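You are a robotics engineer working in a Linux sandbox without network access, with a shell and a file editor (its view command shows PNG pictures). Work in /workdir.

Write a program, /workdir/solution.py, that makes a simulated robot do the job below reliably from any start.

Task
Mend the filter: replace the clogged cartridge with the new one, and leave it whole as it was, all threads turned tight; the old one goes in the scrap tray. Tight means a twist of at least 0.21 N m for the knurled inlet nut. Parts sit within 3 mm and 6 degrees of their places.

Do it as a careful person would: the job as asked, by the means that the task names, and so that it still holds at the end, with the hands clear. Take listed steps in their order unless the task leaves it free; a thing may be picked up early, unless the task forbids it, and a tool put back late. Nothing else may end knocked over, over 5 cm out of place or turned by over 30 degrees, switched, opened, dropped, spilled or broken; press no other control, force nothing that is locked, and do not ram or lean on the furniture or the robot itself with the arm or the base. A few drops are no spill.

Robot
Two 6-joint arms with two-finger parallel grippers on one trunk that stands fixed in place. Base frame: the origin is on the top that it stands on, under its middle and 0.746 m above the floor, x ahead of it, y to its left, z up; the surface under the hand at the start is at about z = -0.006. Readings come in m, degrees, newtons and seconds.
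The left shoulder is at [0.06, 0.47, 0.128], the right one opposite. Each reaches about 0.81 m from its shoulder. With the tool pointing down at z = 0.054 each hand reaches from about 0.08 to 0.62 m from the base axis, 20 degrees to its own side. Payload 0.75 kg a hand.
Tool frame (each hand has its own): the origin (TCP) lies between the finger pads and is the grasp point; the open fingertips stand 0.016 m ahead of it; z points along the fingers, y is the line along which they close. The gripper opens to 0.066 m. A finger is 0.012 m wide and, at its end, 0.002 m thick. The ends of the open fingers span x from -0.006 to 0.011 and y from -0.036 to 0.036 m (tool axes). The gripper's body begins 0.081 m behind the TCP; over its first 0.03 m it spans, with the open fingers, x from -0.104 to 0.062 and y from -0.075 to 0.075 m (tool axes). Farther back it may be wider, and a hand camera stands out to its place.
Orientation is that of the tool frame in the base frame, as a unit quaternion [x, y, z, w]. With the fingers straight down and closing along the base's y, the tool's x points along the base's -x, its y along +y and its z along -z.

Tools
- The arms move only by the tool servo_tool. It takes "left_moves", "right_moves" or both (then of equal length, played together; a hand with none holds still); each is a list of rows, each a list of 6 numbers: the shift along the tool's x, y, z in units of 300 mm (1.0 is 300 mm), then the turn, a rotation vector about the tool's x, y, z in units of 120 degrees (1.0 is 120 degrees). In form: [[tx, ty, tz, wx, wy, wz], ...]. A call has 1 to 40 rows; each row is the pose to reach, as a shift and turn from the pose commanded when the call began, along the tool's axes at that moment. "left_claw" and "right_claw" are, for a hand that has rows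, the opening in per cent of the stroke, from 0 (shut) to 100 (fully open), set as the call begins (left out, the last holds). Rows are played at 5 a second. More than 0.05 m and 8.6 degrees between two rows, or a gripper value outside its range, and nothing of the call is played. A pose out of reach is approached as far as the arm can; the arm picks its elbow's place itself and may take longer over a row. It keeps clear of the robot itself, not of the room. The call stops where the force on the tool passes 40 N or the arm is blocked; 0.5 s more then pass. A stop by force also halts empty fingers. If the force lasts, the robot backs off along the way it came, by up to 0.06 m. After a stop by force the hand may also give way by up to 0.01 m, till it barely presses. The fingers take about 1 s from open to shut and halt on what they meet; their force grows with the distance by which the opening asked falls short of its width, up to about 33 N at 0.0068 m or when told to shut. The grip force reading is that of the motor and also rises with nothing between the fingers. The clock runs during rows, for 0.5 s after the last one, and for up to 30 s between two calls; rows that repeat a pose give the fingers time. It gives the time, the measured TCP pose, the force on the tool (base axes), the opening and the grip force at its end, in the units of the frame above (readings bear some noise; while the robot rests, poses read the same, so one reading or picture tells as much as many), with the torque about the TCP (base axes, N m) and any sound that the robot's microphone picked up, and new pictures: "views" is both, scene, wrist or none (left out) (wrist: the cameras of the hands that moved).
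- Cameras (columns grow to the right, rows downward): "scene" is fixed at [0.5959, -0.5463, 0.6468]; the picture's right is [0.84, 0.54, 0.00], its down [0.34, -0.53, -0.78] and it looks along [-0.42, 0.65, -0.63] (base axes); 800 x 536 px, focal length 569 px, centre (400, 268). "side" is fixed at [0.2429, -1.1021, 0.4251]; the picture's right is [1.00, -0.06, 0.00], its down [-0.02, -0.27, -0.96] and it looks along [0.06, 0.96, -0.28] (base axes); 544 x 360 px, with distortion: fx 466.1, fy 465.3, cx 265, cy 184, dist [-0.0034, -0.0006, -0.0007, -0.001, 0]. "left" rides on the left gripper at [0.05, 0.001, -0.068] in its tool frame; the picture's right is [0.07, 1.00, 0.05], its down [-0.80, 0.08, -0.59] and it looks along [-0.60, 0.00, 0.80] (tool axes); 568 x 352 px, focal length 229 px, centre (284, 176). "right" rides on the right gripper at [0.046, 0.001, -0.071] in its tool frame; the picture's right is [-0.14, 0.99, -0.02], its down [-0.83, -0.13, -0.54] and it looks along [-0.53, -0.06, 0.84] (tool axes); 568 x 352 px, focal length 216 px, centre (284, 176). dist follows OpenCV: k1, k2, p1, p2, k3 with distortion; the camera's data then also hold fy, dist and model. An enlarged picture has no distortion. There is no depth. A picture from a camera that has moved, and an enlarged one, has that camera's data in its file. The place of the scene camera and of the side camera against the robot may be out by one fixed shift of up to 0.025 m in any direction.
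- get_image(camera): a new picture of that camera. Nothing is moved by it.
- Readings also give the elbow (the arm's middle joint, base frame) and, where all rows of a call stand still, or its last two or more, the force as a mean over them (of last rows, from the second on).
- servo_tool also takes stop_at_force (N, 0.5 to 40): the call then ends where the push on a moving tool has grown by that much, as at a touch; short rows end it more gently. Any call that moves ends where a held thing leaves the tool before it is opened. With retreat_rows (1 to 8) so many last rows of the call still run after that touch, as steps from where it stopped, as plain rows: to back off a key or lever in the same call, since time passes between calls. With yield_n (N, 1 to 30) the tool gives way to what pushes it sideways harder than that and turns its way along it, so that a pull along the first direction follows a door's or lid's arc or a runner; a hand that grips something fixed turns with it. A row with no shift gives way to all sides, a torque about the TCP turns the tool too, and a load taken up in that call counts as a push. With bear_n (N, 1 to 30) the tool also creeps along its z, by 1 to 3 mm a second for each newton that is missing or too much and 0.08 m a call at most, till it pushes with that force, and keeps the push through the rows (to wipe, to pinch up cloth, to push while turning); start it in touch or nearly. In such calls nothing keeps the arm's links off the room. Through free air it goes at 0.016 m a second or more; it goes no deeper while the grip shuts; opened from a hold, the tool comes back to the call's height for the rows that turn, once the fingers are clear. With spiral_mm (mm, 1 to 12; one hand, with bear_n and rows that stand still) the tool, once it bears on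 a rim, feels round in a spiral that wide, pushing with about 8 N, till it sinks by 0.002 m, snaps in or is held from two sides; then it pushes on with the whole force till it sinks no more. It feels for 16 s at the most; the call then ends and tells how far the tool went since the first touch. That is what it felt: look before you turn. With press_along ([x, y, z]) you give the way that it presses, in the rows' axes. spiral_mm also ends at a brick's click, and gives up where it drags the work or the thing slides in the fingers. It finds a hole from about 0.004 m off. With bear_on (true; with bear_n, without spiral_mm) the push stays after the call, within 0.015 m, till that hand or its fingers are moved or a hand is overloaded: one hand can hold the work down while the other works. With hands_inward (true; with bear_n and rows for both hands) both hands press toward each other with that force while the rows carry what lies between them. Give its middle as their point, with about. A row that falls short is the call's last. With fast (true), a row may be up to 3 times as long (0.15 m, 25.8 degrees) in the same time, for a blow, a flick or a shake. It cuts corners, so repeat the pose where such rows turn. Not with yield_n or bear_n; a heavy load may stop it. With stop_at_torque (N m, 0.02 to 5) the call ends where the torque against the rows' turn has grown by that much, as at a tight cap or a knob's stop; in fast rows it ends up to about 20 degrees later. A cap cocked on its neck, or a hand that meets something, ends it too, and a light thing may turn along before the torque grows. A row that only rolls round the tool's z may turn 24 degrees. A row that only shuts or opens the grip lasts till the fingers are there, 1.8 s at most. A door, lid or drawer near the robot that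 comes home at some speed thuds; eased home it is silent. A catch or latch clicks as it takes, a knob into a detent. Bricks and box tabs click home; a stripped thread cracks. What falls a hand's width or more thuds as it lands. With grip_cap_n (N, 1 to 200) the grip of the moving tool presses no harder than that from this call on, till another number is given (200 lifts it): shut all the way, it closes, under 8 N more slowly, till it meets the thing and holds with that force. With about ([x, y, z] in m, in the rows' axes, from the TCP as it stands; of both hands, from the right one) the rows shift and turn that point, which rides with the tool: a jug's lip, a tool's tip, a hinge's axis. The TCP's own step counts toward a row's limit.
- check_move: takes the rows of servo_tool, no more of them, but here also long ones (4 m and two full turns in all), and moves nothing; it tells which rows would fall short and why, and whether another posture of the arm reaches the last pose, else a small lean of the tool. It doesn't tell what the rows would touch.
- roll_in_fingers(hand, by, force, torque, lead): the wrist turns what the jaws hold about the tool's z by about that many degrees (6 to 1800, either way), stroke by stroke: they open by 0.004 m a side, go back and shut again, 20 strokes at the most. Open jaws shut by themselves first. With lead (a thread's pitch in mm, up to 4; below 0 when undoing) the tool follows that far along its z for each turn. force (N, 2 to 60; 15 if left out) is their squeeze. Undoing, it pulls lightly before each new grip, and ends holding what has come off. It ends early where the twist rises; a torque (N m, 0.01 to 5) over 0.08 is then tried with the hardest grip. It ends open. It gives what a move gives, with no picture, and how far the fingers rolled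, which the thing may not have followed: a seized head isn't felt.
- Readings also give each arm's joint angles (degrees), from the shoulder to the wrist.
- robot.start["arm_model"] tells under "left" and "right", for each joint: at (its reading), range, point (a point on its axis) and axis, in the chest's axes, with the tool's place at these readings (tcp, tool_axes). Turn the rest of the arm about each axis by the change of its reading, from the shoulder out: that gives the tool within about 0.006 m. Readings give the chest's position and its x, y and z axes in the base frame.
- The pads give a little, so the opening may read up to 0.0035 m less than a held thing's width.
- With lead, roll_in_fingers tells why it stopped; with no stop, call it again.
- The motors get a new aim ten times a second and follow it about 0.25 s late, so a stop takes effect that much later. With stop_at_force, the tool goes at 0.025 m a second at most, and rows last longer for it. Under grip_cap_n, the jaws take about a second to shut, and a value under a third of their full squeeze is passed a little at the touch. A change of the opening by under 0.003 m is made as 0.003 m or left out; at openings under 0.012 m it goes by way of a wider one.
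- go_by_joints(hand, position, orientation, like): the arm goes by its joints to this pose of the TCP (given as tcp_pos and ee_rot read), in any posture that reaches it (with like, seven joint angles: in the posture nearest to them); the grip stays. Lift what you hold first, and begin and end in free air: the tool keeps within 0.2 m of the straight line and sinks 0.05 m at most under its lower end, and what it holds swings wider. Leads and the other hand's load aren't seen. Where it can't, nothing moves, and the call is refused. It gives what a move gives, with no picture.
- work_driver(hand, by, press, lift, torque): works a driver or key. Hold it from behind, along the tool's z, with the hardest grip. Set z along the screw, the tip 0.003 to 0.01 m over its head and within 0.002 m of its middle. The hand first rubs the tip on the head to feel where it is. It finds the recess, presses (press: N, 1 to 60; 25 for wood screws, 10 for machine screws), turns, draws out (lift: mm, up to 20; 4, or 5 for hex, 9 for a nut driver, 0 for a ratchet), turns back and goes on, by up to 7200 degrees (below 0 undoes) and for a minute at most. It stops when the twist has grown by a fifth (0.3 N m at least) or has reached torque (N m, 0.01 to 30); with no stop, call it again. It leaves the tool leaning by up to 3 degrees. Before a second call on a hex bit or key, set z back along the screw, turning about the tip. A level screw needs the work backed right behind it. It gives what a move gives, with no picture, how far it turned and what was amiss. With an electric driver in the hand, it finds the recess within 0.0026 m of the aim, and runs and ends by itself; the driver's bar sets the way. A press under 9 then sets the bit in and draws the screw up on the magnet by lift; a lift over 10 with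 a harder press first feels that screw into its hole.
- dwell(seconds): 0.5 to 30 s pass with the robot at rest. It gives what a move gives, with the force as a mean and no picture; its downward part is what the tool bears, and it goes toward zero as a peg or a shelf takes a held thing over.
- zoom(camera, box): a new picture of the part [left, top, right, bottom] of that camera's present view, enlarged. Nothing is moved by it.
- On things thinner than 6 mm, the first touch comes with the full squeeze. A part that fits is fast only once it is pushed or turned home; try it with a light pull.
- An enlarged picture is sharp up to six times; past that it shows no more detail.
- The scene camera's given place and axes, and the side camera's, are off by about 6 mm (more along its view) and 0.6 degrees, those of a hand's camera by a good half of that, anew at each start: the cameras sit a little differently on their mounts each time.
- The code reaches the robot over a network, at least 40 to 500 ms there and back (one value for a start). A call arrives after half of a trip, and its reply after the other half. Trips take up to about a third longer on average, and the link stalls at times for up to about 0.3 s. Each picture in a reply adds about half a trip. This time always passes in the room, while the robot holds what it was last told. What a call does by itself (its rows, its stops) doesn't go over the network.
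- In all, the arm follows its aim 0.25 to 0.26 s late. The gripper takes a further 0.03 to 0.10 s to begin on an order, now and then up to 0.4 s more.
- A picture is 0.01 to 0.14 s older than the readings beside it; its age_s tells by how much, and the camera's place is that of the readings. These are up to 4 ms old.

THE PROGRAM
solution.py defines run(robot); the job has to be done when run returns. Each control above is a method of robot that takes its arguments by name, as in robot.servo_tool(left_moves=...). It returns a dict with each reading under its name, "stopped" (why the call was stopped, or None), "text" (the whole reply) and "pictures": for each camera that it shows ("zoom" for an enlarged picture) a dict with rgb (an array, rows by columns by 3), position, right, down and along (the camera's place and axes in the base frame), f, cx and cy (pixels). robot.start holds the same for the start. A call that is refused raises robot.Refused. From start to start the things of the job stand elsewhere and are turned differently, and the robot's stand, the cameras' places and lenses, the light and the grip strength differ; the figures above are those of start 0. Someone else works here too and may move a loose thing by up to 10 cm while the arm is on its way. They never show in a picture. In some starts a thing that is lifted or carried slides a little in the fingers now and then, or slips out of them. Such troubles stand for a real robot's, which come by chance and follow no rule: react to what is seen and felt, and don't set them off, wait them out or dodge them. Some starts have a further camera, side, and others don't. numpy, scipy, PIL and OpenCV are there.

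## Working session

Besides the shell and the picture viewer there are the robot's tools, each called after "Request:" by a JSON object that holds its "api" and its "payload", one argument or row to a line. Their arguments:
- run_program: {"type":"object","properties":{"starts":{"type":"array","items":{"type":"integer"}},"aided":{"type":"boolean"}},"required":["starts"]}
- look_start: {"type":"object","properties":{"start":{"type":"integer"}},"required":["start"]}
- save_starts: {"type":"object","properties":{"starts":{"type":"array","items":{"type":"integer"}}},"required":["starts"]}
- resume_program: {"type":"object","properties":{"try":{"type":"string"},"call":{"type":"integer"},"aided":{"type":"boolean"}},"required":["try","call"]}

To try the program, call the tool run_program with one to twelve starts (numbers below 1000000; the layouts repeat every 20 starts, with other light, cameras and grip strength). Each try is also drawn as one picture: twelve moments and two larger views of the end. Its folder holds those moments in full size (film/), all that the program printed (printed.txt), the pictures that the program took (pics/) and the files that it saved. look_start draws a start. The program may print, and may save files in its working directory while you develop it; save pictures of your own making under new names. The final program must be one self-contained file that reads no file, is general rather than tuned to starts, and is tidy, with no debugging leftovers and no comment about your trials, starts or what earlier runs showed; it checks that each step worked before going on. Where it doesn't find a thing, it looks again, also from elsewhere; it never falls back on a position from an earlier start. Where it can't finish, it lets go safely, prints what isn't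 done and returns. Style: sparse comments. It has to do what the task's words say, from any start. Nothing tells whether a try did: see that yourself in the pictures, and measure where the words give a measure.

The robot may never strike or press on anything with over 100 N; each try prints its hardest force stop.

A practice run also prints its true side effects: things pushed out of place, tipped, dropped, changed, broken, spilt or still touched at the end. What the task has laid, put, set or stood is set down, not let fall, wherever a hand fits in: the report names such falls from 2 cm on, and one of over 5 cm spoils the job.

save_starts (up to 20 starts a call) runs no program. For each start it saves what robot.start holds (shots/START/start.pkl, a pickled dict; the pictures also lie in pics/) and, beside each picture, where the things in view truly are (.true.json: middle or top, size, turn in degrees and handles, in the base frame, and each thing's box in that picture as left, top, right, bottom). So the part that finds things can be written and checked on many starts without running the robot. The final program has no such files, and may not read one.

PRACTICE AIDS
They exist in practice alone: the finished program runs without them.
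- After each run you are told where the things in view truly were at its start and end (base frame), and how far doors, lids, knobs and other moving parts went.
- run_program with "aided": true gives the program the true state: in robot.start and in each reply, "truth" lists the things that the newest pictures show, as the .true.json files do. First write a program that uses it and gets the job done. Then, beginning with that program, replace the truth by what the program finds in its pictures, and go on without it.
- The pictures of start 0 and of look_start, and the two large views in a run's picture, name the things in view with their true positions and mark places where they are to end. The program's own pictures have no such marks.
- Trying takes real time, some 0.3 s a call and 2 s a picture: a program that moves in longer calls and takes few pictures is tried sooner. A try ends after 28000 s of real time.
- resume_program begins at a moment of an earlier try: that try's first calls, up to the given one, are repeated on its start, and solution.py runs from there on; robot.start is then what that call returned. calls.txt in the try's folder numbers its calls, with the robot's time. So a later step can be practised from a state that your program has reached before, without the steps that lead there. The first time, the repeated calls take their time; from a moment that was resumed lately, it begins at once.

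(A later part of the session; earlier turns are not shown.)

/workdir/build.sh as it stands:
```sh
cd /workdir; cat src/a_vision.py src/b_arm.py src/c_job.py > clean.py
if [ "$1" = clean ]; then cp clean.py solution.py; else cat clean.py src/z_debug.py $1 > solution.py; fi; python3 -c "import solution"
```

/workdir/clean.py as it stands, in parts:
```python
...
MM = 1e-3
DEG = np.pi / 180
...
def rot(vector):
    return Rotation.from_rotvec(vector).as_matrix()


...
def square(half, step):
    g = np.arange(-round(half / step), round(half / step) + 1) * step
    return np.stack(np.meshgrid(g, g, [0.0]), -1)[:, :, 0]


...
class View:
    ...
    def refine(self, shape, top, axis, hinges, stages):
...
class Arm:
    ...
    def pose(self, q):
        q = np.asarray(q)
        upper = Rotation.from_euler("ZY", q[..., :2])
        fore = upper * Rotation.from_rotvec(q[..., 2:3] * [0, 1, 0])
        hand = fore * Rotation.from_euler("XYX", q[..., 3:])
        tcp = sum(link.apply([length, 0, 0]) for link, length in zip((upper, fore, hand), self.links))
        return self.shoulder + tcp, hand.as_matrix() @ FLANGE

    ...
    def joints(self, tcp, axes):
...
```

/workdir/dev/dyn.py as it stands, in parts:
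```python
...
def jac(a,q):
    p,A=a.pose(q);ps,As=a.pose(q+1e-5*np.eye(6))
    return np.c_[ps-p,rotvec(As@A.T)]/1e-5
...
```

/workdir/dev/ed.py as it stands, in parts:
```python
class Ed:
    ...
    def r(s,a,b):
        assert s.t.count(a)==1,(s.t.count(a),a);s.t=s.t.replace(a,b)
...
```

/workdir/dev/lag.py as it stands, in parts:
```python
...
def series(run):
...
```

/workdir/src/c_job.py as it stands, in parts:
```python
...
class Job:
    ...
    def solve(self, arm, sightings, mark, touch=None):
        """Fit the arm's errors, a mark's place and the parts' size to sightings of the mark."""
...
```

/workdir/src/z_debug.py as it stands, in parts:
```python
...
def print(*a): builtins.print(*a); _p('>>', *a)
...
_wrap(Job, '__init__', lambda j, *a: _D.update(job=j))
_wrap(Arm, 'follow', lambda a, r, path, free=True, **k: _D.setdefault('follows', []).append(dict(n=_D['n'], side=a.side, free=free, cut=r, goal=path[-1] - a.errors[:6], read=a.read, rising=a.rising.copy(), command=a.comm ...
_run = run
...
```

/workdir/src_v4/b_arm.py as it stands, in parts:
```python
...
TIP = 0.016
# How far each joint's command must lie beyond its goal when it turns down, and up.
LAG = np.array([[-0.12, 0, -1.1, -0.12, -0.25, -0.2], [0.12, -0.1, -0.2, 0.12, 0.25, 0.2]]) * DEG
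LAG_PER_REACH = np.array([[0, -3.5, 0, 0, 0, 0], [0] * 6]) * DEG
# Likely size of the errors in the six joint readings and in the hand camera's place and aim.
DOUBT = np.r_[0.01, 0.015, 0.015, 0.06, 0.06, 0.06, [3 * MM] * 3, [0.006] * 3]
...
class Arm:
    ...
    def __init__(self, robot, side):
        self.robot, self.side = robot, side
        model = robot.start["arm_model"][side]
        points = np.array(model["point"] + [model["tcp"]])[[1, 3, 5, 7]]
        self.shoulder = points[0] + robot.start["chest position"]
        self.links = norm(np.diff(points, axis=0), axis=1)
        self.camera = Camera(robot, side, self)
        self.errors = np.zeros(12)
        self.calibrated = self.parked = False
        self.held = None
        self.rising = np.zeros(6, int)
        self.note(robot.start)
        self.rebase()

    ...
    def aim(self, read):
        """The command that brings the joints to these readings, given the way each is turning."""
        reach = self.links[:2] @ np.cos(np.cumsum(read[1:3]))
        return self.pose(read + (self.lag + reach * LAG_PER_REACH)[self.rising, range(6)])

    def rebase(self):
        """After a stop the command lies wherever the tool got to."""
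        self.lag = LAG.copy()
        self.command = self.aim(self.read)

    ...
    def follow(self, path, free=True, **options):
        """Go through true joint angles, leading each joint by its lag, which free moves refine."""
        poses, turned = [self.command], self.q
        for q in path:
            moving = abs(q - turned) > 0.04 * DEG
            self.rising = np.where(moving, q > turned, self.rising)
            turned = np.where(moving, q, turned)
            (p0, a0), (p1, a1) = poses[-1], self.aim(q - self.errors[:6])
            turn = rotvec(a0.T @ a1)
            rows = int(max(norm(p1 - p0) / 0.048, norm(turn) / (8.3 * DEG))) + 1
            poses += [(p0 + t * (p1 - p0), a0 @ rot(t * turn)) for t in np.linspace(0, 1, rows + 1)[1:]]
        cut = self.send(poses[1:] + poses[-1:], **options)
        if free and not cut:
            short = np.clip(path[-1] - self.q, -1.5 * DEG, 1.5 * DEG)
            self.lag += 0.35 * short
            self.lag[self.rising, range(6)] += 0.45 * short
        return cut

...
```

View /workdir/pics/a.png

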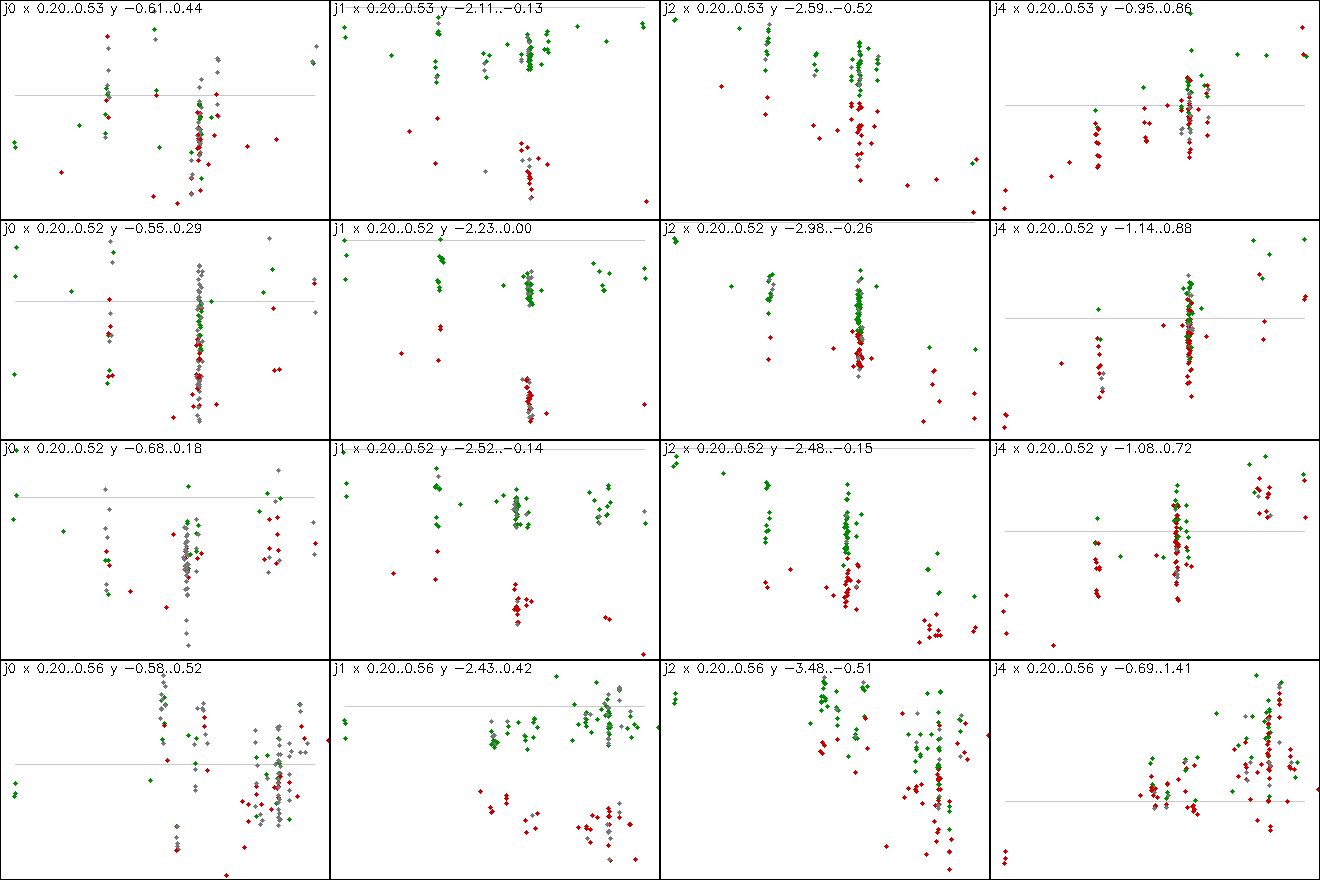

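```bash
cd /workdir; cat > dev/lag2.py <<'E'
exec(open('dev/lag.py').read().split("if __name__=='__main__':\n    rows")[0])
np.set_printoptions(precision=2,suppress=True,linewidth=200)
def data(s):
    S=[x for x in series(f'024_start{s}') if x['f'] and x['f']['free'] and not x['cut'] and x['seg']==0]
    sd=max(('left','right'),key=lambda k:sum(x['sd']==k for x in S));return [x for x in S if x['sd']==sd]
def feats(x,kind):
    A=x['A'];Ji=np.linalg.inv(jac(A,x['q']).T);p,F=A.pose(x['q']);s=x['f']['rising']*2.-1;I=np.eye(6)
    cols=[np.diag(s),I[:,1:3],I[:,1:2]*x['reach'],I[:,1:2]*x['reach']*s[1]]
    if 'w' in kind: cols+=[Ji[:,:3]*.5]
    if 'r' in kind: cols+=[Ji@np.vstack([np.cross(np.eye(3),p-[.3,0,.28]).T,np.eye(3)])]
    if 'o' in kind: cols+=[Ji[:,3:]]
    if 't' in kind: cols+=[Ji[:,:3]@F*.5,Ji[:,3:]@F]
    if 'g' in kind: c=np.cos(x['q'][1]+x['q'][2]);cols+=[I[:,2:3]*c, jac(A,x['q'])[:,2:3]*I[:,4:5]*5, jac(A,x['q'])[:,2:3]*I[:,3:4]*5, jac(A,x['q'])[:,2:3]*I[:,2:3]*2]
    return np.hstack(cols)
if __name__=='__main__':
  for s in (65,67,70,72,68):
    S=data(s);Y=np.array([x['c'][-1]-x['q'] for x in S]);M=np.array([abs(x['q']-x['q0'])>.2*DEG for x in S])
    rms=lambda R:np.sqrt((R**2*M).sum(0)/M.sum(0))/DEG
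    print(s,len(S),'now   ',rms(np.array([x['f']['goal']-x['q'] for x in S])))
    for kind in ('','wr','wrg','wrt','wrotg'):
        X=np.array([feats(x,kind) for x in S]);w=np.linalg.solve(X[M].T@X[M]+.01*np.eye(X.shape[2]),X[M].T@Y[M]);print(f'{kind:13}',rms(Y-X@w),w/DEG if kind=='wrg' else '')
E
python3 dev/lag2.py
```

```text
65 94 now    [0.23 0.18 0.35 0.43 0.34 0.33]
              [0.28 0.17 0.3  1.02 0.3  0.44] 
wr            [0.12 0.12 0.19 0.18 0.2  0.22] 
wrg           [0.12 0.12 0.18 0.17 0.2  0.22] [ 0.06  0.07  0.35  0.11  0.15  0.08  0.01  0.25 -2.35  1.45  0.12 -0.17  1.04 -0.59 -1.47  0.02 -0.64  0.03  0.55  0.07]
wrt           [0.12 0.11 0.19 0.17 0.2  0.22] 
wrotg         [0.12 0.12 0.18 0.16 0.2  0.21] 
67 120 now    [0.2  0.22 0.42 0.58 0.39 0.27]
              [0.25 0.18 0.33 0.59 0.34 0.32] 
wr            [0.12 0.12 0.18 0.15 0.23 0.18] 
wrg           [0.12 0.12 0.18 0.14 0.23 0.18] [ 0.1  -0.02  0.37  0.05  0.16  0.08  0.31 -0.79 -2.92  1.72  0.05 -0.2   1.37 -1.15 -1.24  0.    0.4   0.11  0.91  0.18]
wrt           [0.12 0.12 0.18 0.16 0.23 0.18] 
wrotg         [0.12 0.12 0.18 0.14 0.22 0.18] 
70 96 now    [0.17 0.24 0.36 0.48 0.36 0.29]
              [0.25 0.18 0.37 0.46 0.36 0.41] 
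wr            [0.1  0.15 0.22 0.12 0.23 0.2 ] 
wrg           [0.1  0.15 0.21 0.11 0.23 0.2 ] [ 0.07  0.11  0.38  0.06  0.13  0.12  0.21 -0.43 -2.82  1.42 -0.07 -0.15  1.41 -1.24 -0.95  0.04 -0.31  0.43  0.35 -0.4 ]
wrt           [0.1  0.15 0.21 0.11 0.23 0.2 ] 
wrotg         [0.09 0.16 0.21 0.11 0.22 0.19] 
72 126 now    [0.24 0.25 0.6  0.49 0.42 0.3 ]
              [0.24 0.21 0.6  1.34 0.59 0.33] 
wr            [0.1  0.19 0.41 0.13 0.29 0.2 ] 
wrg           [0.1  0.19 0.4  0.12 0.29 0.2 ] [ 0.08  0.    0.3   0.06  0.12  0.12  0.12  0.42 -2.7   1.59  0.15 -0.12  0.74 -0.04 -1.48 -0.06  0.04  0.06  0.61  1.72]
wrt           [0.1  0.19 0.4  0.13 0.28 0.19] 
wrotg         [0.1  0.2  0.38 0.12 0.28 0.19] 
68 103 now    [0.18 0.25 0.49 0.59 0.4  0.32]
              [0.25 0.2  0.41 0.5  0.33 0.42] 
wr            [0.11 0.17 0.23 0.14 0.2  0.19] 
wrg           [0.11 0.17 0.21 0.13 0.2  0.19] [ 0.07  0.09  0.42  0.04  0.14  0.13  0.11  0.72 -2.31  1.41 -0.11 -0.12  1.53 -1.46 -0.98  0.07 -1.72  0.57  0.45 -0.66]
wrt           [0.12 0.17 0.22 0.14 0.2  0.19] 
wrotg         [0.12 0.17 0.21 0.13 0.19 0.18] 
```

```bash
cd /workdir; cat > dev/lag3.py <<'E'
exec(open('dev/lag.py').read().split("if __name__=='__main__':\n    rows")[0])
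import os
np.set_printoptions(precision=2,suppress=True,linewidth=200)
L0=np.r_[np.r_[0,.1,-.3,0,0,0, .08,.05,.37,.06,.14,.11, -2.6,1.5]*DEG,[0]*6]
def aim(A,read,way,lag):
    sag,fr,pr,turn,shift=np.split(lag,[6,12,14,17],-1)
    reach=A.links[:2]@np.cos(np.cumsum(read[1:3]))
    tcp,axes=A.pose(read+sag+way*fr+reach*(pr@[1,way[1]])[...,None]*np.eye(6)[1])
    return tcp+shift+np.cross(turn,tcp-A.pivot),rot(turn)@axes
ALL=[series(f'024_start{s}') for s in range(63,75)]
def sim(sig,Q,Rn,hyp,verbose=False):
    E=[];E0=[];M=[];first=[];fin=[]
    for S in ALL:
        st={}
        for x in S:
            A=x['A']
            if x['sd'] not in st: st[x['sd']]=dict(l=L0.copy(),P=np.diag(sig**2),seg=-1,way=np.zeros(6))
            k=st[x['sd']]
            if k['seg']!=x['seg']:
                k['seg']=x['seg'];k['l'][14:]=0;k['P'][14:]=0;k['P'][:,14:]=np.diag(sig**2)[:,14:];A.pivot=A.pose(x['q0'])[0]
                p1,F1=A.pose(x['q0']) if hyp==0 else aim(A,x['q0'],k['way']*(hyp==2),k['l']);p0,F0=A.pose(x['c'][0]);k['T']=(F1@F0.T,p0,p1);k['i']=0
            if x['f']: k['way']=x['f']['rising']*2.-1
            if not x['f'] or not x['f']['free'] or x['cut']: continue
            Rr,p0,p1=k['T'];c=A.joints(p1+Rr@(x['cmd'][0]-p0),Rr@x['cmd'][1])
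            J=A.joints(*aim(A,x['q'],k['way'],k['l']+np.vstack([np.zeros(20),1e-4*np.eye(20)])));X=(J[1:]-J[0]).T/1e-4;e=c-J[0]
            m=abs(x['q']-x['q0'])>.2*DEG
            if k['i']==0: pp,FF=aim(A,x['q'],k['way'],k['l']);first.append([x['seg']>0,*((p1+Rr@(x['cmd'][0]-p0)-pp)/MM)])
            if k['i']>2: E.append(e);E0.append(x['f']['goal']-x['q']);M.append(m)
            k['i']+=1
            P=k['P']+np.diag(Q**2);K=P@X.T@np.linalg.inv(X@P@X.T+Rn(X,m));k['l']+=K@e;k['P']=P-K@X@P
            if x['seg']==0: k['fin']=k['l'].copy();k['N']=k['i']
        fin+=[k['fin'] for k in st.values() if k.get('N',0)>60]
    E,E0,M,first=map(np.array,(E,E0,M,first));rms=lambda R:np.sqrt((R**2*M).sum(0)/M.sum(0))/DEG
    if verbose: print('now',rms(E0));print(np.mean(fin,0)/np.r_[[DEG]*17,[MM]*3]);print(np.std(fin,0)/np.r_[[DEG]*17,[MM]*3]);print('first',first[first[:,0]==0].mean(0),first[first[:,0]==1].mean(0),first[first[:,0]==1].std(0))
    return rms(E)
sig=np.r_[np.r_[.05,.3,.5,.05,.1,.05,.04,.1,.1,.04,.05,.04,.3,.3,1,1,1]*DEG,[6*MM]*3]
Q=np.r_[[.02*DEG]*6,[0]*14]
R1=lambda X,m:np.eye(6)*(.2*DEG)**2
for h in (0,1,2): print(h,sim(sig,Q,R1,h,True))
for q in (0,.01,.04): print(q,sim(sig,Q*q/.02,R1,2))
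print('cart',sim(sig,Q,lambda X,m:np.eye(6)*(.15*DEG)**2+X[:,17:]@X[:,17:].T*(.7*MM)**2,2))
print('stuck',sim(sig,Q,lambda X,m:np.diag(np.where(m,.2,.6)*DEG)**2,2))
E
time python3 dev/lag3.py
```

```text
now [0.22 0.27 0.51 0.52 0.42 0.35]
[-0.02  0.04 -0.44 -0.    0.01 -0.05  0.1   0.05  0.38  0.09  0.16  0.11 -2.6   1.5   0.57  0.68 -0.05  0.53 -0.41 -5.62]
[0.11 0.1  0.11 0.09 0.13 0.12 0.02 0.03 0.04 0.01 0.03 0.01 0.12 0.09 0.5  0.09 0.09 0.39 0.46 1.42]
first [ 0.    0.17 -0.15 -1.03] [ 1.    0.03  0.21 -6.86] [0.  0.7 1.  2.3]
0 [0.16 0.18 0.27 0.17 0.23 0.23]
now [0.22 0.27 0.51 0.52 0.42 0.35]
[-0.02  0.03 -0.44 -0.    0.01 -0.05  0.11  0.05  0.38  0.09  0.16  0.11 -2.59  1.5  -0.07 -0.08 -0.05 -0.63  0.57  1.18]
[0.11 0.1  0.11 0.09 0.13 0.12 0.02 0.03 0.04 0.01 0.03 0.01 0.12 0.09 0.1  0.08 0.09 0.33 0.56 0.76]
first [ 0.    1.12 -0.2   0.96] [ 1.    0.09 -0.09  1.75] [0.   0.51 0.96 1.07]
1 [0.16 0.18 0.27 0.17 0.23 0.24]
now [0.22 0.27 0.51 0.52 0.42 0.35]
[-0.02  0.03 -0.44 -0.    0.01 -0.05  0.11  0.05  0.38  0.09  0.16  0.11 -2.59  1.5  -0.07 -0.08 -0.05 -0.63  0.57  1.18]
[0.11 0.1  0.11 0.09 0.13 0.12 0.02 0.03 0.04 0.01 0.03 0.01 0.12 0.09 0.1  0.08 0.09 0.33 0.56 0.76]
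first [ 0.    1.12 -0.2   0.96] [ 1.    0.46 -0.35  1.29] [0.   0.86 1.88 3.74]
2 [0.16 0.18 0.27 0.17 0.23 0.24]
0 [0.16 0.18 0.27 0.17 0.24 0.24]
0.01 [0.16 0.18 0.27 0.17 0.24 0.24]
0.04 [0.16 0.18 0.27 0.17 0.24 0.24]
cart [0.16 0.17 0.27 0.17 0.23 0.23]
stuck [0.16 0.18 0.27 0.17 0.23 0.24]
real	0m10.110s
user	0m10.118s
sys	0m0.145s
```

```bash
cd /workdir; cat > dev/lag4.py <<'E'
exec(open('dev/lag3.py').read().split("def sim")[0])
L0=np.r_[np.r_[0,0,-.5,0,0,0, .11,.05,.38,.09,.16,.11, -2.6,1.5]*DEG,[0]*6]
Z=[]
for S in ALL:
    st={}
    for x in S:
        A=x['A'];A.pivot=np.zeros(3);k=st.setdefault(x['sd'],dict(seg=-1))
        if k['seg']!=x['seg']:
            k['seg']=x['seg'];p1,F1=aim(A,x['q0'],np.zeros(6),L0);p0,F0=A.pose(x['c'][0]);k['T']=(F1@F0.T,p0,p1);k['z']=[];Z.append((x['seg'],k['z']))
        if not x['f'] or not x['f']['free'] or x['cut']: continue
        way=x['f']['rising']*2.-1;Rr,p0,p1=k['T'];c=A.joints(p1+Rr@(x['cmd'][0]-p0),Rr@x['cmd'][1])
        k['z'].append((c-A.joints(*aim(A,x['q'],way,L0)),way,abs(x['q']-x['q0'])>.2*DEG,jac(A,x['q'])[:,:3]))
for g,h in ((0,0),(.05,0),(.1,0),(.15,0),(.25,0),(.1,.03),(.1,.06)):
  for later in (0,1):
    E=[];M=[];C=[]
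    for seg,z in Z:
        if (seg>0)!=later: continue
        s=np.zeros(6);f=np.zeros(6)
        for e,way,m,J in z:
            d=e-s-way*f;E.append(d);M.append(m);d=d.clip(-DEG,DEG);s+=g*d;f+=h*way*d
            if m[1] and m[2]: C.append(d@J)
    E,M=np.array(E),np.array(M);print(g,h,later,len(E),np.sqrt((E**2*M).sum(0)/M.sum(0))/DEG,np.sqrt(np.mean(np.square(C),0))/MM)
E
python3 dev/lag4.py
```

```text
0 0 0 1451 [0.19 0.29 0.28 0.26 0.24 0.27] [0.95 0.91 2.16]
0 0 1 43 [0.26 0.3  0.27 0.33 0.24 0.54] [1.61 1.03 1.52]
0.05 0 0 1451 [0.18 0.19 0.27 0.22 0.23 0.25] [0.85 0.86 1.21]
0.05 0 1 43 [0.26 0.3  0.26 0.33 0.24 0.54] [1.58 1.   1.42]
0.1 0 0 1451 [0.18 0.18 0.27 0.22 0.23 0.25] [0.85 0.86 1.12]
0.1 0 1 43 [0.26 0.3  0.26 0.33 0.23 0.54] [1.55 0.99 1.37]
0.15 0 0 1451 [0.18 0.18 0.27 0.22 0.24 0.25] [0.85 0.87 1.08]
0.15 0 1 43 [0.26 0.3  0.26 0.33 0.23 0.53] [1.54 0.97 1.35]
0.25 0 0 1451 [0.18 0.18 0.27 0.22 0.24 0.26] [0.87 0.89 1.07]
0.25 0 1 43 [0.26 0.31 0.25 0.33 0.23 0.53] [1.51 0.96 1.34]
0.1 0.03 0 1451 [0.18 0.18 0.27 0.22 0.23 0.25] [0.86 0.87 1.12]
0.1 0.03 1 43 [0.26 0.3  0.26 0.33 0.23 0.53] [1.56 0.98 1.37]
0.1 0.06 0 1451 [0.18 0.18 0.27 0.22 0.24 0.26] [0.88 0.89 1.14]
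0.1 0.06 1 43 [0.26 0.3  0.27 0.33 0.24 0.53] [1.57 0.98 1.37]
```

```bash
cd /workdir; cp -r src src_v5; cat > /tmp/e1.py <<'E'
import sys; sys.path.insert(0,'dev')
from ed import Ed
with Ed('b_arm.py') as e:
    a=e.t.index("# How far each joint's command");b=e.t.index("# Likely size")
    e.t=e.t[:a]+'''# How far each joint's command must lead its goal against weight and against friction.
SAG = np.array([0, 0, -0.5, 0, 0, 0]) * DEG
FRICTION = np.array([0.11, 0.05, 0.38, 0.09, 0.16, 0.11]) * DEG
SAG_PER_REACH = np.array([0, -2.6, 0, 0, 0, 0]) * DEG
FRICTION_PER_REACH = np.array([0, 1.5, 0, 0, 0, 0]) * DEG
'''+e.t[b:]
    e.r("        self.rising = np.zeros(6, int)\n","")
    e.r("return self.pose(read + (self.lag + reach * LAG_PER_REACH)[self.rising, range(6)])","return self.pose(read + self.sag + reach * SAG_PER_REACH + self.way * (FRICTION + reach * FRICTION_PER_REACH))")
    e.r("self.lag = LAG.copy()","self.sag, self.way = SAG.copy(), np.zeros(6)")
    e.r("self.rising = np.where(moving, q > turned, self.rising)","self.way = np.where(moving, np.sign(q - turned), self.way)")
    e.r("""            short = np.clip(path[-1] - self.q, -1.5 * DEG, 1.5 * DEG)
            self.lag += 0.35 * short
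            self.lag[self.rising, range(6)] += 0.45 * short
""","""            self.sag += 0.25 * np.clip(path[-1] - self.q, -DEG, DEG)
""")
    e.r("leading each joint by its lag, which free moves refine.","leading each joint; free moves refine the sag.")
with Ed('z_debug.py') as e:
    e.r("rising=a.rising.copy()","rising=(a.way > 0) * 1")
E
python3 /tmp/e1.py && sh build.sh
```

```text
(no output)
```

Request:
{"api": "run_program", "payload": {
  "starts": [75,76,77,78,79,80,81,82,83,84,85,86]
}}

```text
start 75: the program ran to its end; ended at 975 s after 515 calls; force stops 0; side effects: none; picture: runs/026_start75/film.png
truly, at the start (base frame, m): new cartridge middle [0.222, -0.014, 0.01], turned -44.0 degrees; filter shell middle [0.34, 0.011, 0.081], turned -98.0 degrees; knurled inlet nut middle [0.34, 0.011, 0.135], turned -98.0 degrees; scrap top [0.327, -0.22, 0.003], turned -46.0 degrees; scrap tray middle [0.327, -0.22, 0.009], turned -46.0 degrees; leaflet middle [0.628, -0.121, 0.123], turned -80.0 degrees
truly, at the end (base frame, m): new cartridge middle [0.341, 0.01, 0.081], turned -83.0 degrees; filter shell middle [0.34, 0.011, 0.081], turned -98.0 degrees; knurled inlet nut middle [0.34, 0.011, 0.135], turned -3.0 degrees; clogged cartridge middle [0.329, -0.217, 0.014], turned -149.0 degrees; scrap top [0.327, -0.22, 0.003], turned -46.0 degrees; scrap tray middle [0.327, -0.22, 0.009], turned -46.0 degrees
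the nut slipped out of the fingers
the nut is not where it was
The filter is mended; the nut took 0.40 N m.

start 76: the program ran to its end; ended at 850 s after 391 calls; force stops 0; side effects: none; picture: runs/026_start76/film.png
truly, at the start (base frame, m): new cartridge middle [0.342, 0.025, 0.011], turned 155.0 degrees; filter shell middle [0.243, 0.009, 0.08], turned -97.0 degrees; knurled inlet nut middle [0.243, 0.009, 0.134], turned 97.0 degrees; scrap top [0.134, -0.119, 0.003], turned -54.0 degrees; scrap tray middle [0.134, -0.119, 0.01], turned -54.0 degrees; leaflet middle [0.51, -0.025, 0.124], turned -90.0 degrees
truly, at the end (base frame, m): mineral cartridge middle [0.243, 0.009, 0.058], turned -97.0 degrees; new cartridge middle [0.243, 0.008, 0.08], turned -136.0 degrees; carbon cartridge middle [0.243, 0.009, 0.103], turned -106.0 degrees; filter shell middle [0.243, 0.008, 0.08], turned -96.0 degrees; knurled inlet nut middle [0.243, 0.009, 0.133], turned -179.0 degrees; clogged cartridge middle [0.136, -0.123, 0.015], turned -107.0 degrees; scrap top [0.134, -0.119, 0.003], turned -54.0 degrees; scrap tray middle [0.134, -0.119, 0.01], turned -54.0 degrees
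The filter is mended; the nut took 0.46 N m.

start 77: the program ran to its end; ended at 924 s after 469 calls; force stops 0; side effects: none; picture: runs/026_start77/film.png
truly, at the start (base frame, m): new cartridge middle [0.132, -0.121, 0.012], turned -148.0 degrees; filter shell middle [0.14, 0.081, 0.083], turned -92.0 degrees; knurled inlet nut middle [0.14, 0.081, 0.137], turned -92.0 degrees; scrap top [0.239, -0.058, 0.004], turned 99.0 degrees; leaflet middle [0.474, 0.12, 0.13], turned -94.0 degrees; scrap tray middle [0.239, -0.058, 0.011], turned 99.0 degrees
truly, at the end (base frame, m): mineral cartridge middle [0.14, 0.081, 0.059], turned -92.0 degrees; new cartridge middle [0.14, 0.08, 0.083], turned -108.0 degrees; filter shell middle [0.14, 0.08, 0.083], turned -92.0 degrees; knurled inlet nut middle [0.14, 0.081, 0.137], turned -101.0 degrees; clogged cartridge middle [0.239, -0.059, 0.016], turned -82.0 degrees; scrap top [0.239, -0.058, 0.004], turned 99.0 degrees; leaflet middle [0.474, 0.12, 0.13], turned -94.0 degrees; scrap tray middle [0.239, -0.058, 0.011], turned 99.0 degrees
the new cartridge caught on its way down
The filter is mended; the nut took 0.41 N m.

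start 78: the program ran to its end; ended at 961 s after 450 calls; force stops 0; side effects: none; picture: runs/026_start78/film.png
truly, at the start (base frame, m): new cartridge middle [0.352, 0.053, 0.011], turned -94.0 degrees; filter shell middle [0.264, 0.105, 0.082], turned -81.0 degrees; knurled inlet nut middle [0.264, 0.105, 0.136], turned 159.0 degrees; scrap top [0.264, -0.116, 0.003], turned -54.0 degrees; scrap tray middle [0.264, -0.116, 0.01], turned -54.0 degrees; leaflet middle [0.522, 0.25, 0.122], turned -75.0 degrees
truly, at the end (base frame, m): new cartridge middle [0.264, 0.104, 0.082], turned -124.0 degrees; filter shell middle [0.264, 0.105, 0.082], turned -81.0 degrees; knurled inlet nut middle [0.264, 0.105, 0.135], turned -122.0 degrees; clogged cartridge middle [0.265, -0.114, 0.015], turned -106.0 degrees; scrap top [0.264, -0.116, 0.003], turned -54.0 degrees; leaflet middle [0.522, 0.25, 0.122], turned -75.0 degrees; scrap tray middle [0.264, -0.116, 0.01], turned -54.0 degrees
The filter is mended; the nut took 0.42 N m.

start 79: the program ran to its end; ended at 988 s after 499 calls; force stops 0; side effects: none; picture: runs/026_start79/film.png
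truly, at the start (base frame, m): new cartridge middle [0.09, 0.087, 0.006], turned 93.0 degrees; filter shell middle [0.218, 0.053, 0.074], turned -84.0 degrees; knurled inlet nut middle [0.218, 0.053, 0.129], turned 168.0 degrees; scrap top [0.205, -0.195, -0.002], turned 98.0 degrees; leaflet middle [0.484, 0.085, 0.131], turned -79.0 degrees; scrap tray middle [0.205, -0.195, 0.005], turned 98.0 degrees
truly, at the end (base frame, m): new cartridge middle [0.219, 0.052, 0.074], turned 14.0 degrees; filter shell middle [0.218, 0.053, 0.074], turned -95.0 degrees; knurled inlet nut middle [0.218, 0.053, 0.126], turned -16.0 degrees; clogged cartridge middle [0.207, -0.192, 0.009], turned -83.0 degrees; scrap top [0.205, -0.195, -0.002], turned 98.0 degrees; scrap tray middle [0.205, -0.195, 0.005], turned 98.0 degrees; leaflet middle [0.484, 0.085, 0.131], turned -79.0 degrees
The filter is mended; the nut took 0.40 N m.

start 80: the program ran to its end; ended at 806 s after 479 calls; force stops 0; side effects: none; picture: runs/026_start80/film.png
truly, at the start (base frame, m): new cartridge middle [0.271, 0.016, 0.005], turned 84.0 degrees; filter shell middle [0.294, 0.15, 0.073], turned -82.0 degrees; knurled inlet nut middle [0.294, 0.15, 0.126], turned 91.0 degrees; scrap top [0.4, -0.15, -0.003], turned -86.0 degrees; leaflet middle [0.517, 0.198, 0.135], turned -71.0 degrees; scrap tray middle [0.4, -0.15, 0.004], turned -86.0 degrees
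truly, at the end (base frame, m): new cartridge middle [0.295, 0.15, 0.073], turned 105.0 degrees; filter shell middle [0.295, 0.15, 0.073], turned -103.0 degrees; knurled inlet nut middle [0.294, 0.15, 0.125], turned -44.0 degrees; clogged cartridge middle [0.405, -0.144, 0.009], turned -93.0 degrees; scrap top [0.4, -0.15, -0.003], turned -86.0 degrees; scrap tray middle [0.4, -0.15, 0.004], turned -86.0 degrees; leaflet middle [0.517, 0.198, 0.135], turned -71.0 degrees
the right camera did not make out the cartridge
The filter is mended; the nut took 0.39 N m.

start 81: the program ran to its end; ended at 829 s after 475 calls; force stops 0; side effects: none; picture: runs/026_start81/film.png
truly, at the start (base frame, m): new cartridge middle [0.101, -0.025, 0.006], turned 69.0 degrees; filter shell middle [0.254, 0.14, 0.075], turned -93.0 degrees; knurled inlet nut middle [0.254, 0.14, 0.131], turned -173.0 degrees; scrap top [0.272, -0.014, -0.002], turned -77.0 degrees; leaflet middle [0.499, 0.146, 0.125], turned -80.0 degrees; scrap tray middle [0.272, -0.014, 0.005], turned -77.0 degrees
truly, at the end (base frame, m): new cartridge middle [0.255, 0.139, 0.075], turned 62.0 degrees; filter shell middle [0.254, 0.139, 0.075], turned -114.0 degrees; knurled inlet nut middle [0.254, 0.14, 0.128], turned -73.0 degrees; clogged cartridge middle [0.275, -0.019, 0.01], turned -103.0 degrees; scrap top [0.272, -0.014, -0.002], turned -77.0 degrees; leaflet middle [0.499, 0.146, 0.125], turned -80.0 degrees
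the new cartridge caught on its way down
the new cartridge caught on its way down
The filter is mended; the nut took 0.42 N m.

start 82: the program ran to its end; ended at 857 s after 473 calls; force stops 0; side effects: none; picture: runs/026_start82/film.png
truly, at the start (base frame, m): new cartridge middle [0.206, -0.029, 0.005], turned -155.0 degrees; filter shell middle [0.198, 0.158, 0.077], turned -82.0 degrees; knurled inlet nut middle [0.198, 0.158, 0.131], turned -82.0 degrees; scrap top [0.285, -0.142, -0.003], turned -87.0 degrees; leaflet middle [0.458, 0.111, 0.127], turned -88.0 degrees; scrap tray middle [0.285, -0.142, 0.003], turned -87.0 degrees
truly, at the end (base frame, m): new cartridge middle [0.198, 0.157, 0.077], turned -153.0 degrees; filter shell middle [0.198, 0.157, 0.077], turned -43.0 degrees; knurled inlet nut middle [0.198, 0.158, 0.131], turned -117.0 degrees; clogged cartridge middle [0.288, -0.138, 0.009], turned -112.0 degrees; scrap top [0.285, -0.142, -0.003], turned -87.0 degrees; scrap tray middle [0.285, -0.142, 0.003], turned -87.0 degrees; leaflet middle [0.458, 0.111, 0.127], turned -88.0 degrees
The filter is mended; the nut took 0.45 N m.

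start 83: the program ran to its end; ended at 919 s after 502 calls; force stops 0; side effects: none; picture: runs/026_start83/film.png
truly, at the start (base frame, m): new cartridge middle [0.197, -0.007, 0.005], turned -16.0 degrees; filter shell middle [0.134, -0.115, 0.074], turned 79.0 degrees; knurled inlet nut middle [0.134, -0.115, 0.127], turned 79.0 degrees; scrap top [0.144, 0.191, -0.003], turned 70.0 degrees; scrap tray middle [0.144, 0.191, 0.004], turned 70.0 degrees
truly, at the end (base frame, m): new cartridge middle [0.134, -0.115, 0.074], turned -23.0 degrees; filter shell middle [0.135, -0.115, 0.074], turned 79.0 degrees; knurled inlet nut middle [0.134, -0.115, 0.127], turned 39.0 degrees; clogged cartridge middle [0.146, 0.188, 0.009], turned 37.0 degrees; scrap top [0.144, 0.191, -0.003], turned 70.0 degrees; scrap tray middle [0.144, 0.191, 0.004], turned 70.0 degrees
The filter is mended; the nut took 0.39 N m.

start 84: the program ran to its end; ended at 793 s after 432 calls; force stops 0; side effects: none; picture: runs/026_start84/film.png
truly, at the start (base frame, m): new cartridge middle [0.356, -0.061, 0.004], turned 28.0 degrees; filter shell middle [0.268, 0.108, 0.073], turned -87.0 degrees; knurled inlet nut middle [0.268, 0.108, 0.127], turned -115.0 degrees; scrap top [0.216, -0.042, -0.003], turned 156.0 degrees; scrap tray middle [0.216, -0.042, 0.003], turned 156.0 degrees; leaflet middle [0.588, 0.027, 0.125], turned -86.0 degrees
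truly, at the end (base frame, m): new cartridge middle [0.268, 0.107, 0.073], turned 27.0 degrees; carbon cartridge middle [0.268, 0.108, 0.096], turned -77.0 degrees; filter shell middle [0.268, 0.107, 0.073], turned -56.0 degrees; knurled inlet nut middle [0.268, 0.108, 0.126], turned -160.0 degrees; clogged cartridge middle [0.219, -0.049, 0.008], turned -97.0 degrees; scrap top [0.216, -0.042, -0.003], turned 156.0 degrees
The filter is mended; the nut took 0.49 N m.

start 85: the program ran to its end; ended at 811 s after 431 calls; force stops 0; side effects: none; picture: runs/026_start85/film.png
truly, at the start (base frame, m): new cartridge middle [0.34, 0.252, 0.012], turned 150.0 degrees; filter shell middle [0.281, 0.135, 0.084], turned -94.0 degrees; knurled inlet nut middle [0.281, 0.135, 0.141], turned -31.0 degrees; scrap top [0.26, -0.021, 0.004], turned -160.0 degrees; leaflet middle [0.492, -0.018, 0.133], turned -91.0 degrees
truly, at the end (base frame, m): new cartridge middle [0.281, 0.134, 0.084], turned 170.0 degrees; filter shell middle [0.281, 0.134, 0.084], turned -64.0 degrees; knurled inlet nut middle [0.281, 0.135, 0.139], turned -13.0 degrees; clogged cartridge middle [0.262, -0.022, 0.016], turned -105.0 degrees; scrap top [0.26, -0.021, 0.004], turned -160.0 degrees
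The filter is mended; the nut took 0.43 N m.

start 86: the program ran to its end; ended at 808 s after 458 calls; force stops 0; side effects: none; picture: runs/026_start86/film.png
truly, at the start (base frame, m): new cartridge middle [0.262, 0.133, 0.003], turned -5.0 degrees; filter shell middle [0.139, 0.086, 0.073], turned -83.0 degrees; knurled inlet nut middle [0.139, 0.086, 0.128], turned -95.0 degrees; scrap top [0.204, -0.135, -0.005], turned -28.0 degrees; leaflet middle [0.455, 0.186, 0.116], turned -82.0 degrees; scrap tray middle [0.204, -0.135, 0.002], turned -28.0 degrees
truly, at the end (base frame, m): new cartridge middle [0.14, 0.085, 0.073], turned -65.0 degrees; filter shell middle [0.139, 0.085, 0.073], turned -83.0 degrees; knurled inlet nut middle [0.139, 0.086, 0.127], turned -175.0 degrees; clogged cartridge middle [0.204, -0.13, 0.007], turned 168.0 degrees; scrap top [0.205, -0.135, -0.005], turned -28.0 degrees; leaflet middle [0.455, 0.186, 0.116], turned -82.0 degrees; scrap tray middle [0.205, -0.135, 0.002], turned -28.0 degrees
the carbon cartridge is not where it was
The filter is mended; the nut took 0.45 N m.
```

```bash
cd /workdir; cp -r src src_v6; cat > dev/st.sh <<'E'
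for r in runs/$1_*; do echo -n "$r "; grep ' settle' $r/log.txt | sed 's/.*settle \[\(.*\)\] rot.*calls \(.*\)/\1 \2/' | awk '{e=sqrt($1*$1+$2*$2); s+=e; if(e>m)m=e; c+=$4; n++} END{printf "n %d mean %.2f max %.2f calls %.1f", n,s/n,m,c/n}'; grep 'feel False' $r/log.txt | sed 's/.*left \[\(.*\)\] F.*/\1/' | awk '{e=sqrt($1*$1+$2*$2); s+=e; if(e>m)m=e; n++} END{printf " | feel mean %.2f max %.2f\n", s/n,m}'; done
E
sh dev/st.sh 026; for s in 77 81; do echo == $s; grep -vE 'colour|is_part' runs/026_start$s/log.txt | grep -B7 -A7 -E '>> the.*caught' | cut -c1-165; done;  for r in 024_start69 026_start80; do grep -B8 -A9 'not make out' runs/$r/log.txt | grep -vE 'colour|is_part'| cut -c1-130; done; grep -h heard runs/02[46]*/log.txt | cut -c1-80
```

```text
runs/026_start75 n 15 mean 0.55 max 0.86 calls 3.4 | feel mean 0.80 max 1.40
runs/026_start76 n 13 mean 0.47 max 0.72 calls 3.5 | feel mean 1.04 max 1.82
runs/026_start77 n 14 mean 0.45 max 0.80 calls 2.6 | feel mean 0.96 max 1.58
runs/026_start78 n 14 mean 0.42 max 0.78 calls 2.6 | feel mean 0.57 max 0.98
runs/026_start79 n 14 mean 0.57 max 1.21 calls 3.5 | feel mean 0.79 max 1.70
runs/026_start80 n 14 mean 0.49 max 0.73 calls 3.6 | feel mean 0.94 max 2.16
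runs/026_start81 n 15 mean 0.39 max 0.63 calls 2.9 | feel mean 0.85 max 1.39
runs/026_start82 n 14 mean 0.51 max 0.76 calls 2.4 | feel mean 0.58 max 1.41
runs/026_start83 n 14 mean 0.45 max 0.70 calls 2.4 | feel mean 0.64 max 1.14
runs/026_start84 n 13 mean 0.44 max 0.72 calls 3.0 | feel mean 0.88 max 1.64
runs/026_start85 n 13 mean 0.47 max 0.76 calls 2.6 | feel mean 0.65 max 1.14
runs/026_start86 n 14 mean 0.45 max 0.73 calls 2.7 | feel mean 0.63 max 0.99
== 77
[257   446]  grip new cartridge 0.68 [ 0.4 -0.5 -1.2] [-15.1  -0. ] w 0.0427 top-foot [  -6.4 -202.6   39.5] 
[257   446]  THREAD_ON left
[259   451]   grip new cartridge 0.66 [ 0.3 -0.4 -1.4] [-15.1   0. ] w 0.0427 top-foot [ -0.4  -0.3 172.2] 
[261   453]   settle [ 0.1 -0.4  4.4] rot [-0.1 -0.   0.1] calls 2
[264   457]   feel True left [ 0.4 -1.9 72.2] F [-0.5, 3.1, 3.3]
[266   459]   feel True left [-0.1 -0.2 71.9] F [-0.6, 4.0, 2.0]
[267   459]   grip new cartridge 0.40 [-1.2 -0.5 -1.3] [-21.4   0. ] w 0.0427 top-foot [  0.5  -3.6 154.1] 
[267   459]   >> the new cartridge caught on its way down
[269   462]   grip new cartridge 0.68 [-1.4 -0.4 -1.1] [-21.4   0. ] w 0.0427 top-foot [  0.6  -4.3 170.5] 
[271   464]   grip new cartridge 0.68 [-1.4 -0.5 -1.1] [-21.4   0. ] w 0.0427 top-foot [  0.1  -0.5 170.8] 
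[273   467]   settle [0.4 0.1 4.4] rot [ 0.1 -0.   0.2] calls 2
[285   482]   feel True left [ 0.3 -1.8 11.8] F [0.3, 1.8, 3.6]
[286   482]   grip new cartridge 0.58 [-1.1 -0.3 -1.3] [-21.4  -0. ] w 0.0427 top-foot [ 0.2 -0.  93.2] 
[289   487]   locate left r22 score 0.62 [148.2  83.8  94.7] d [0.3 0.1 0.7] tilt [-0.6  0.3]
[289   487]  sight new cartridge True [148.2  83.5  94.5] 
== 81
[243   375]  grip new cartridge 0.57 [-1.1 -1.7  6.1] [23.8  0. ] w 0.0442 top-foot [-159.2 -163.7   40.8] 
[243   375]  THREAD_ON left
[245   378]   grip new cartridge 0.57 [-0.5 -1.7  5.6] [23.8  0. ] w 0.0442 top-foot [  1.2   0.9 170.5] 
[247   380]   settle [0.  0.1 4.3] rot [ 0.  -0.1  0.1] calls 2
[250   384]   feel True left [-0.1 -0.7 75.8] F [-2.8, 3.5, 4.1]
[252   386]   feel True left [-0.1 -0.4 75.3] F [-3.3, 3.9, 4.1]
[253   386]   grip new cartridge 0.64 [ 0.4 -1.7  4.3] [23.8  0. ] w 0.044 top-foot [ -0.3  -0.9 157.5] 
[253   386]   >> the new cartridge caught on its way down
[255   387]   grip new cartridge 0.64 [ 0.7 -2.   4.1] [23.8  0. ] w 0.044 top-foot [ -0.2  -1.2 169.5] 
[257   389]   grip new cartridge 0.65 [ 0.4 -1.5  4. ] [23.8  0. ] w 0.044 top-foot [ -0.3  -0.3 169.8] 
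[259   391]   settle [ 0.2 -0.3  2.8] rot [-0.  -0.2  0.2] calls 2
[261   394]   feel True left [ 0.1 -0.4 76.4] F [0.6, -0.8, 4.3]
[263   396]   feel True left [-0.1  0.3 75.6] F [0.0, -0.5, 4.5]
[264   396]   grip new cartridge 0.72 [ 1.8 -0.5  4.2] [23.8  0. ] w 0.0437 top-foot [ -0.4   2.7 157.3] 
[264   396]   >> the new cartridge caught on its way down
[266   397]   grip new cartridge 0.70 [ 1.7 -1.4  3.3] [23.8  0. ] w 0.0437 top-foot [ -1.    2.1 169.2] 
[268   399]   grip new cartridge 0.72 [ 2.  -1.   4.3] [23.8  0. ] w 0.0437 top-foot [  0.    1.4 168.2] 
[270   402]   settle [0.2 0.2 3.4] rot [-0.1 -0.1  0.1] calls 2
[272   404]   feel True left [ 0.2  0.4 76.5] F [-1.8, 4.7, 3.8]
[274   406]   feel True left [ 0.3  0.3 75.1] F [-1.2, 2.6, 4.0]
[287   422]   feel True left [-1.4 -0.3  8.8] F [-1.4, 3.3, 8.2]
[288   422]   grip new cartridge 0.61 [ 4.1  0.1 -0. ] [23.8  0. ] w 0.0417 top-foot [ 0.6 -0.1 93.7] 
[247   468]   locate right r21 score 0.82 [235.5 -46.8  21.9] d [ 3.4 -1.6  4.2] tilt [ 0.5 -2.7]
[249   472]   locate right r21 score 0.86 [233.  -47.3  23.2] d [1.9 0.7 5.1] tilt [ 0.2 -0.4]
[251   475]   locate right r21 score 0.06 [207.3 -51.7  20.3] d [-23.6  -5.9   2.1] tilt [ 2.4 -1.9]
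[253   479]   locate right r21 score 0.04 [250.3 -41.5  17. ] d [19.3  4.3 -1.2] tilt [0.7 0.1]
[255   483]   locate right r21 score 0.09 [237.9 -59.5  16.8] d [  6.9 -13.7  -1.4] tilt [-0.2  4.8]
[257   486]   locate right r21 score 0.09 [226.3 -57.7  22.5] d [ -4.7 -11.9   4.2] tilt [-1.6  0.2]
[259   490]   locate right r21 score 0.07 [253.7 -37.8  19.9] d [22.7  8.   1.6] tilt [-1.   0.5]
[261   493]   locate right r21 score 0.07 [250.4 -40.2  18.9] d [19.5  5.6  0.6] tilt [-0.5 -0.6]
[261   493] >> the right camera did not make out the cartridge
[261   493] STEP clogged cartridge tray
[261   493]  RECOVER clogged cartridge
[263   498]   CONFIRM clogged cartridge [236.  -41.9  -2.3] 0.1
[267   512]     recognise left 0.84 m 0.00 [227.1 -93.9  12.3] axis [ 0. -0. -1.]
[270   524]     recognise left 0.87 m 0.00 [228.2 -95.9  10.4] axis [0. 0. 1.]
[217   352]   locate right r21 score 0.82 [200.2 -50.9  21.6] d [6.2 0.3 2.3] tilt [ 0.4 -1.4]
[219   356]   locate right r21 score 0.86 [198.5 -52.1  25. ] d [2.4 0.1 5.8] tilt [ 0.6 -0.4]
[221   358]   locate right r21 score 0.05 [188.8 -32.7  19.7] d [-10.7  19.    0.6] tilt [-0.3 -0.3]
[223   362]   locate right r21 score 0.05 [185.  -29.   20.3] d [-14.5  22.7   1.2] tilt [-0.5 -1.2]
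[225   365]   locate right r21 score 0.11 [200.4 -75.4  18.3] d [  0.9 -23.7  -0.9] tilt [ 0.7 -2.2]
[227   368]   locate right r21 score 0.04 [180.7 -55.1  20. ] d [-18.7  -3.4   0.9] tilt [-1.7  2.2]
[229   370]   locate right r21 score 0.04 [223.8 -56.1  15.7] d [24.4 -4.5 -3.5] tilt [-0.7  2.2]
[231   373]   locate right r21 score 0.05 [214.  -58.8  18.9] d [14.6 -7.1 -0.3] tilt [-0.2 -0. ]
[231   373] >> the right camera did not make out the cartridge
[231   373] STEP clogged cartridge tray
[231   373]  RECOVER clogged cartridge
[233   377]   CONFIRM clogged cartridge [196.8 -49.   -5.6] 0.1
[237   390]     recognise left 0.85 m 0.00 [274.2  16.8   7.4] axis [ 0. -0. -1.]
[238   390]     recognise left 0.85 m 0.00 [119.5  -5.8   8.5] axis [0. 0. 1.]
```

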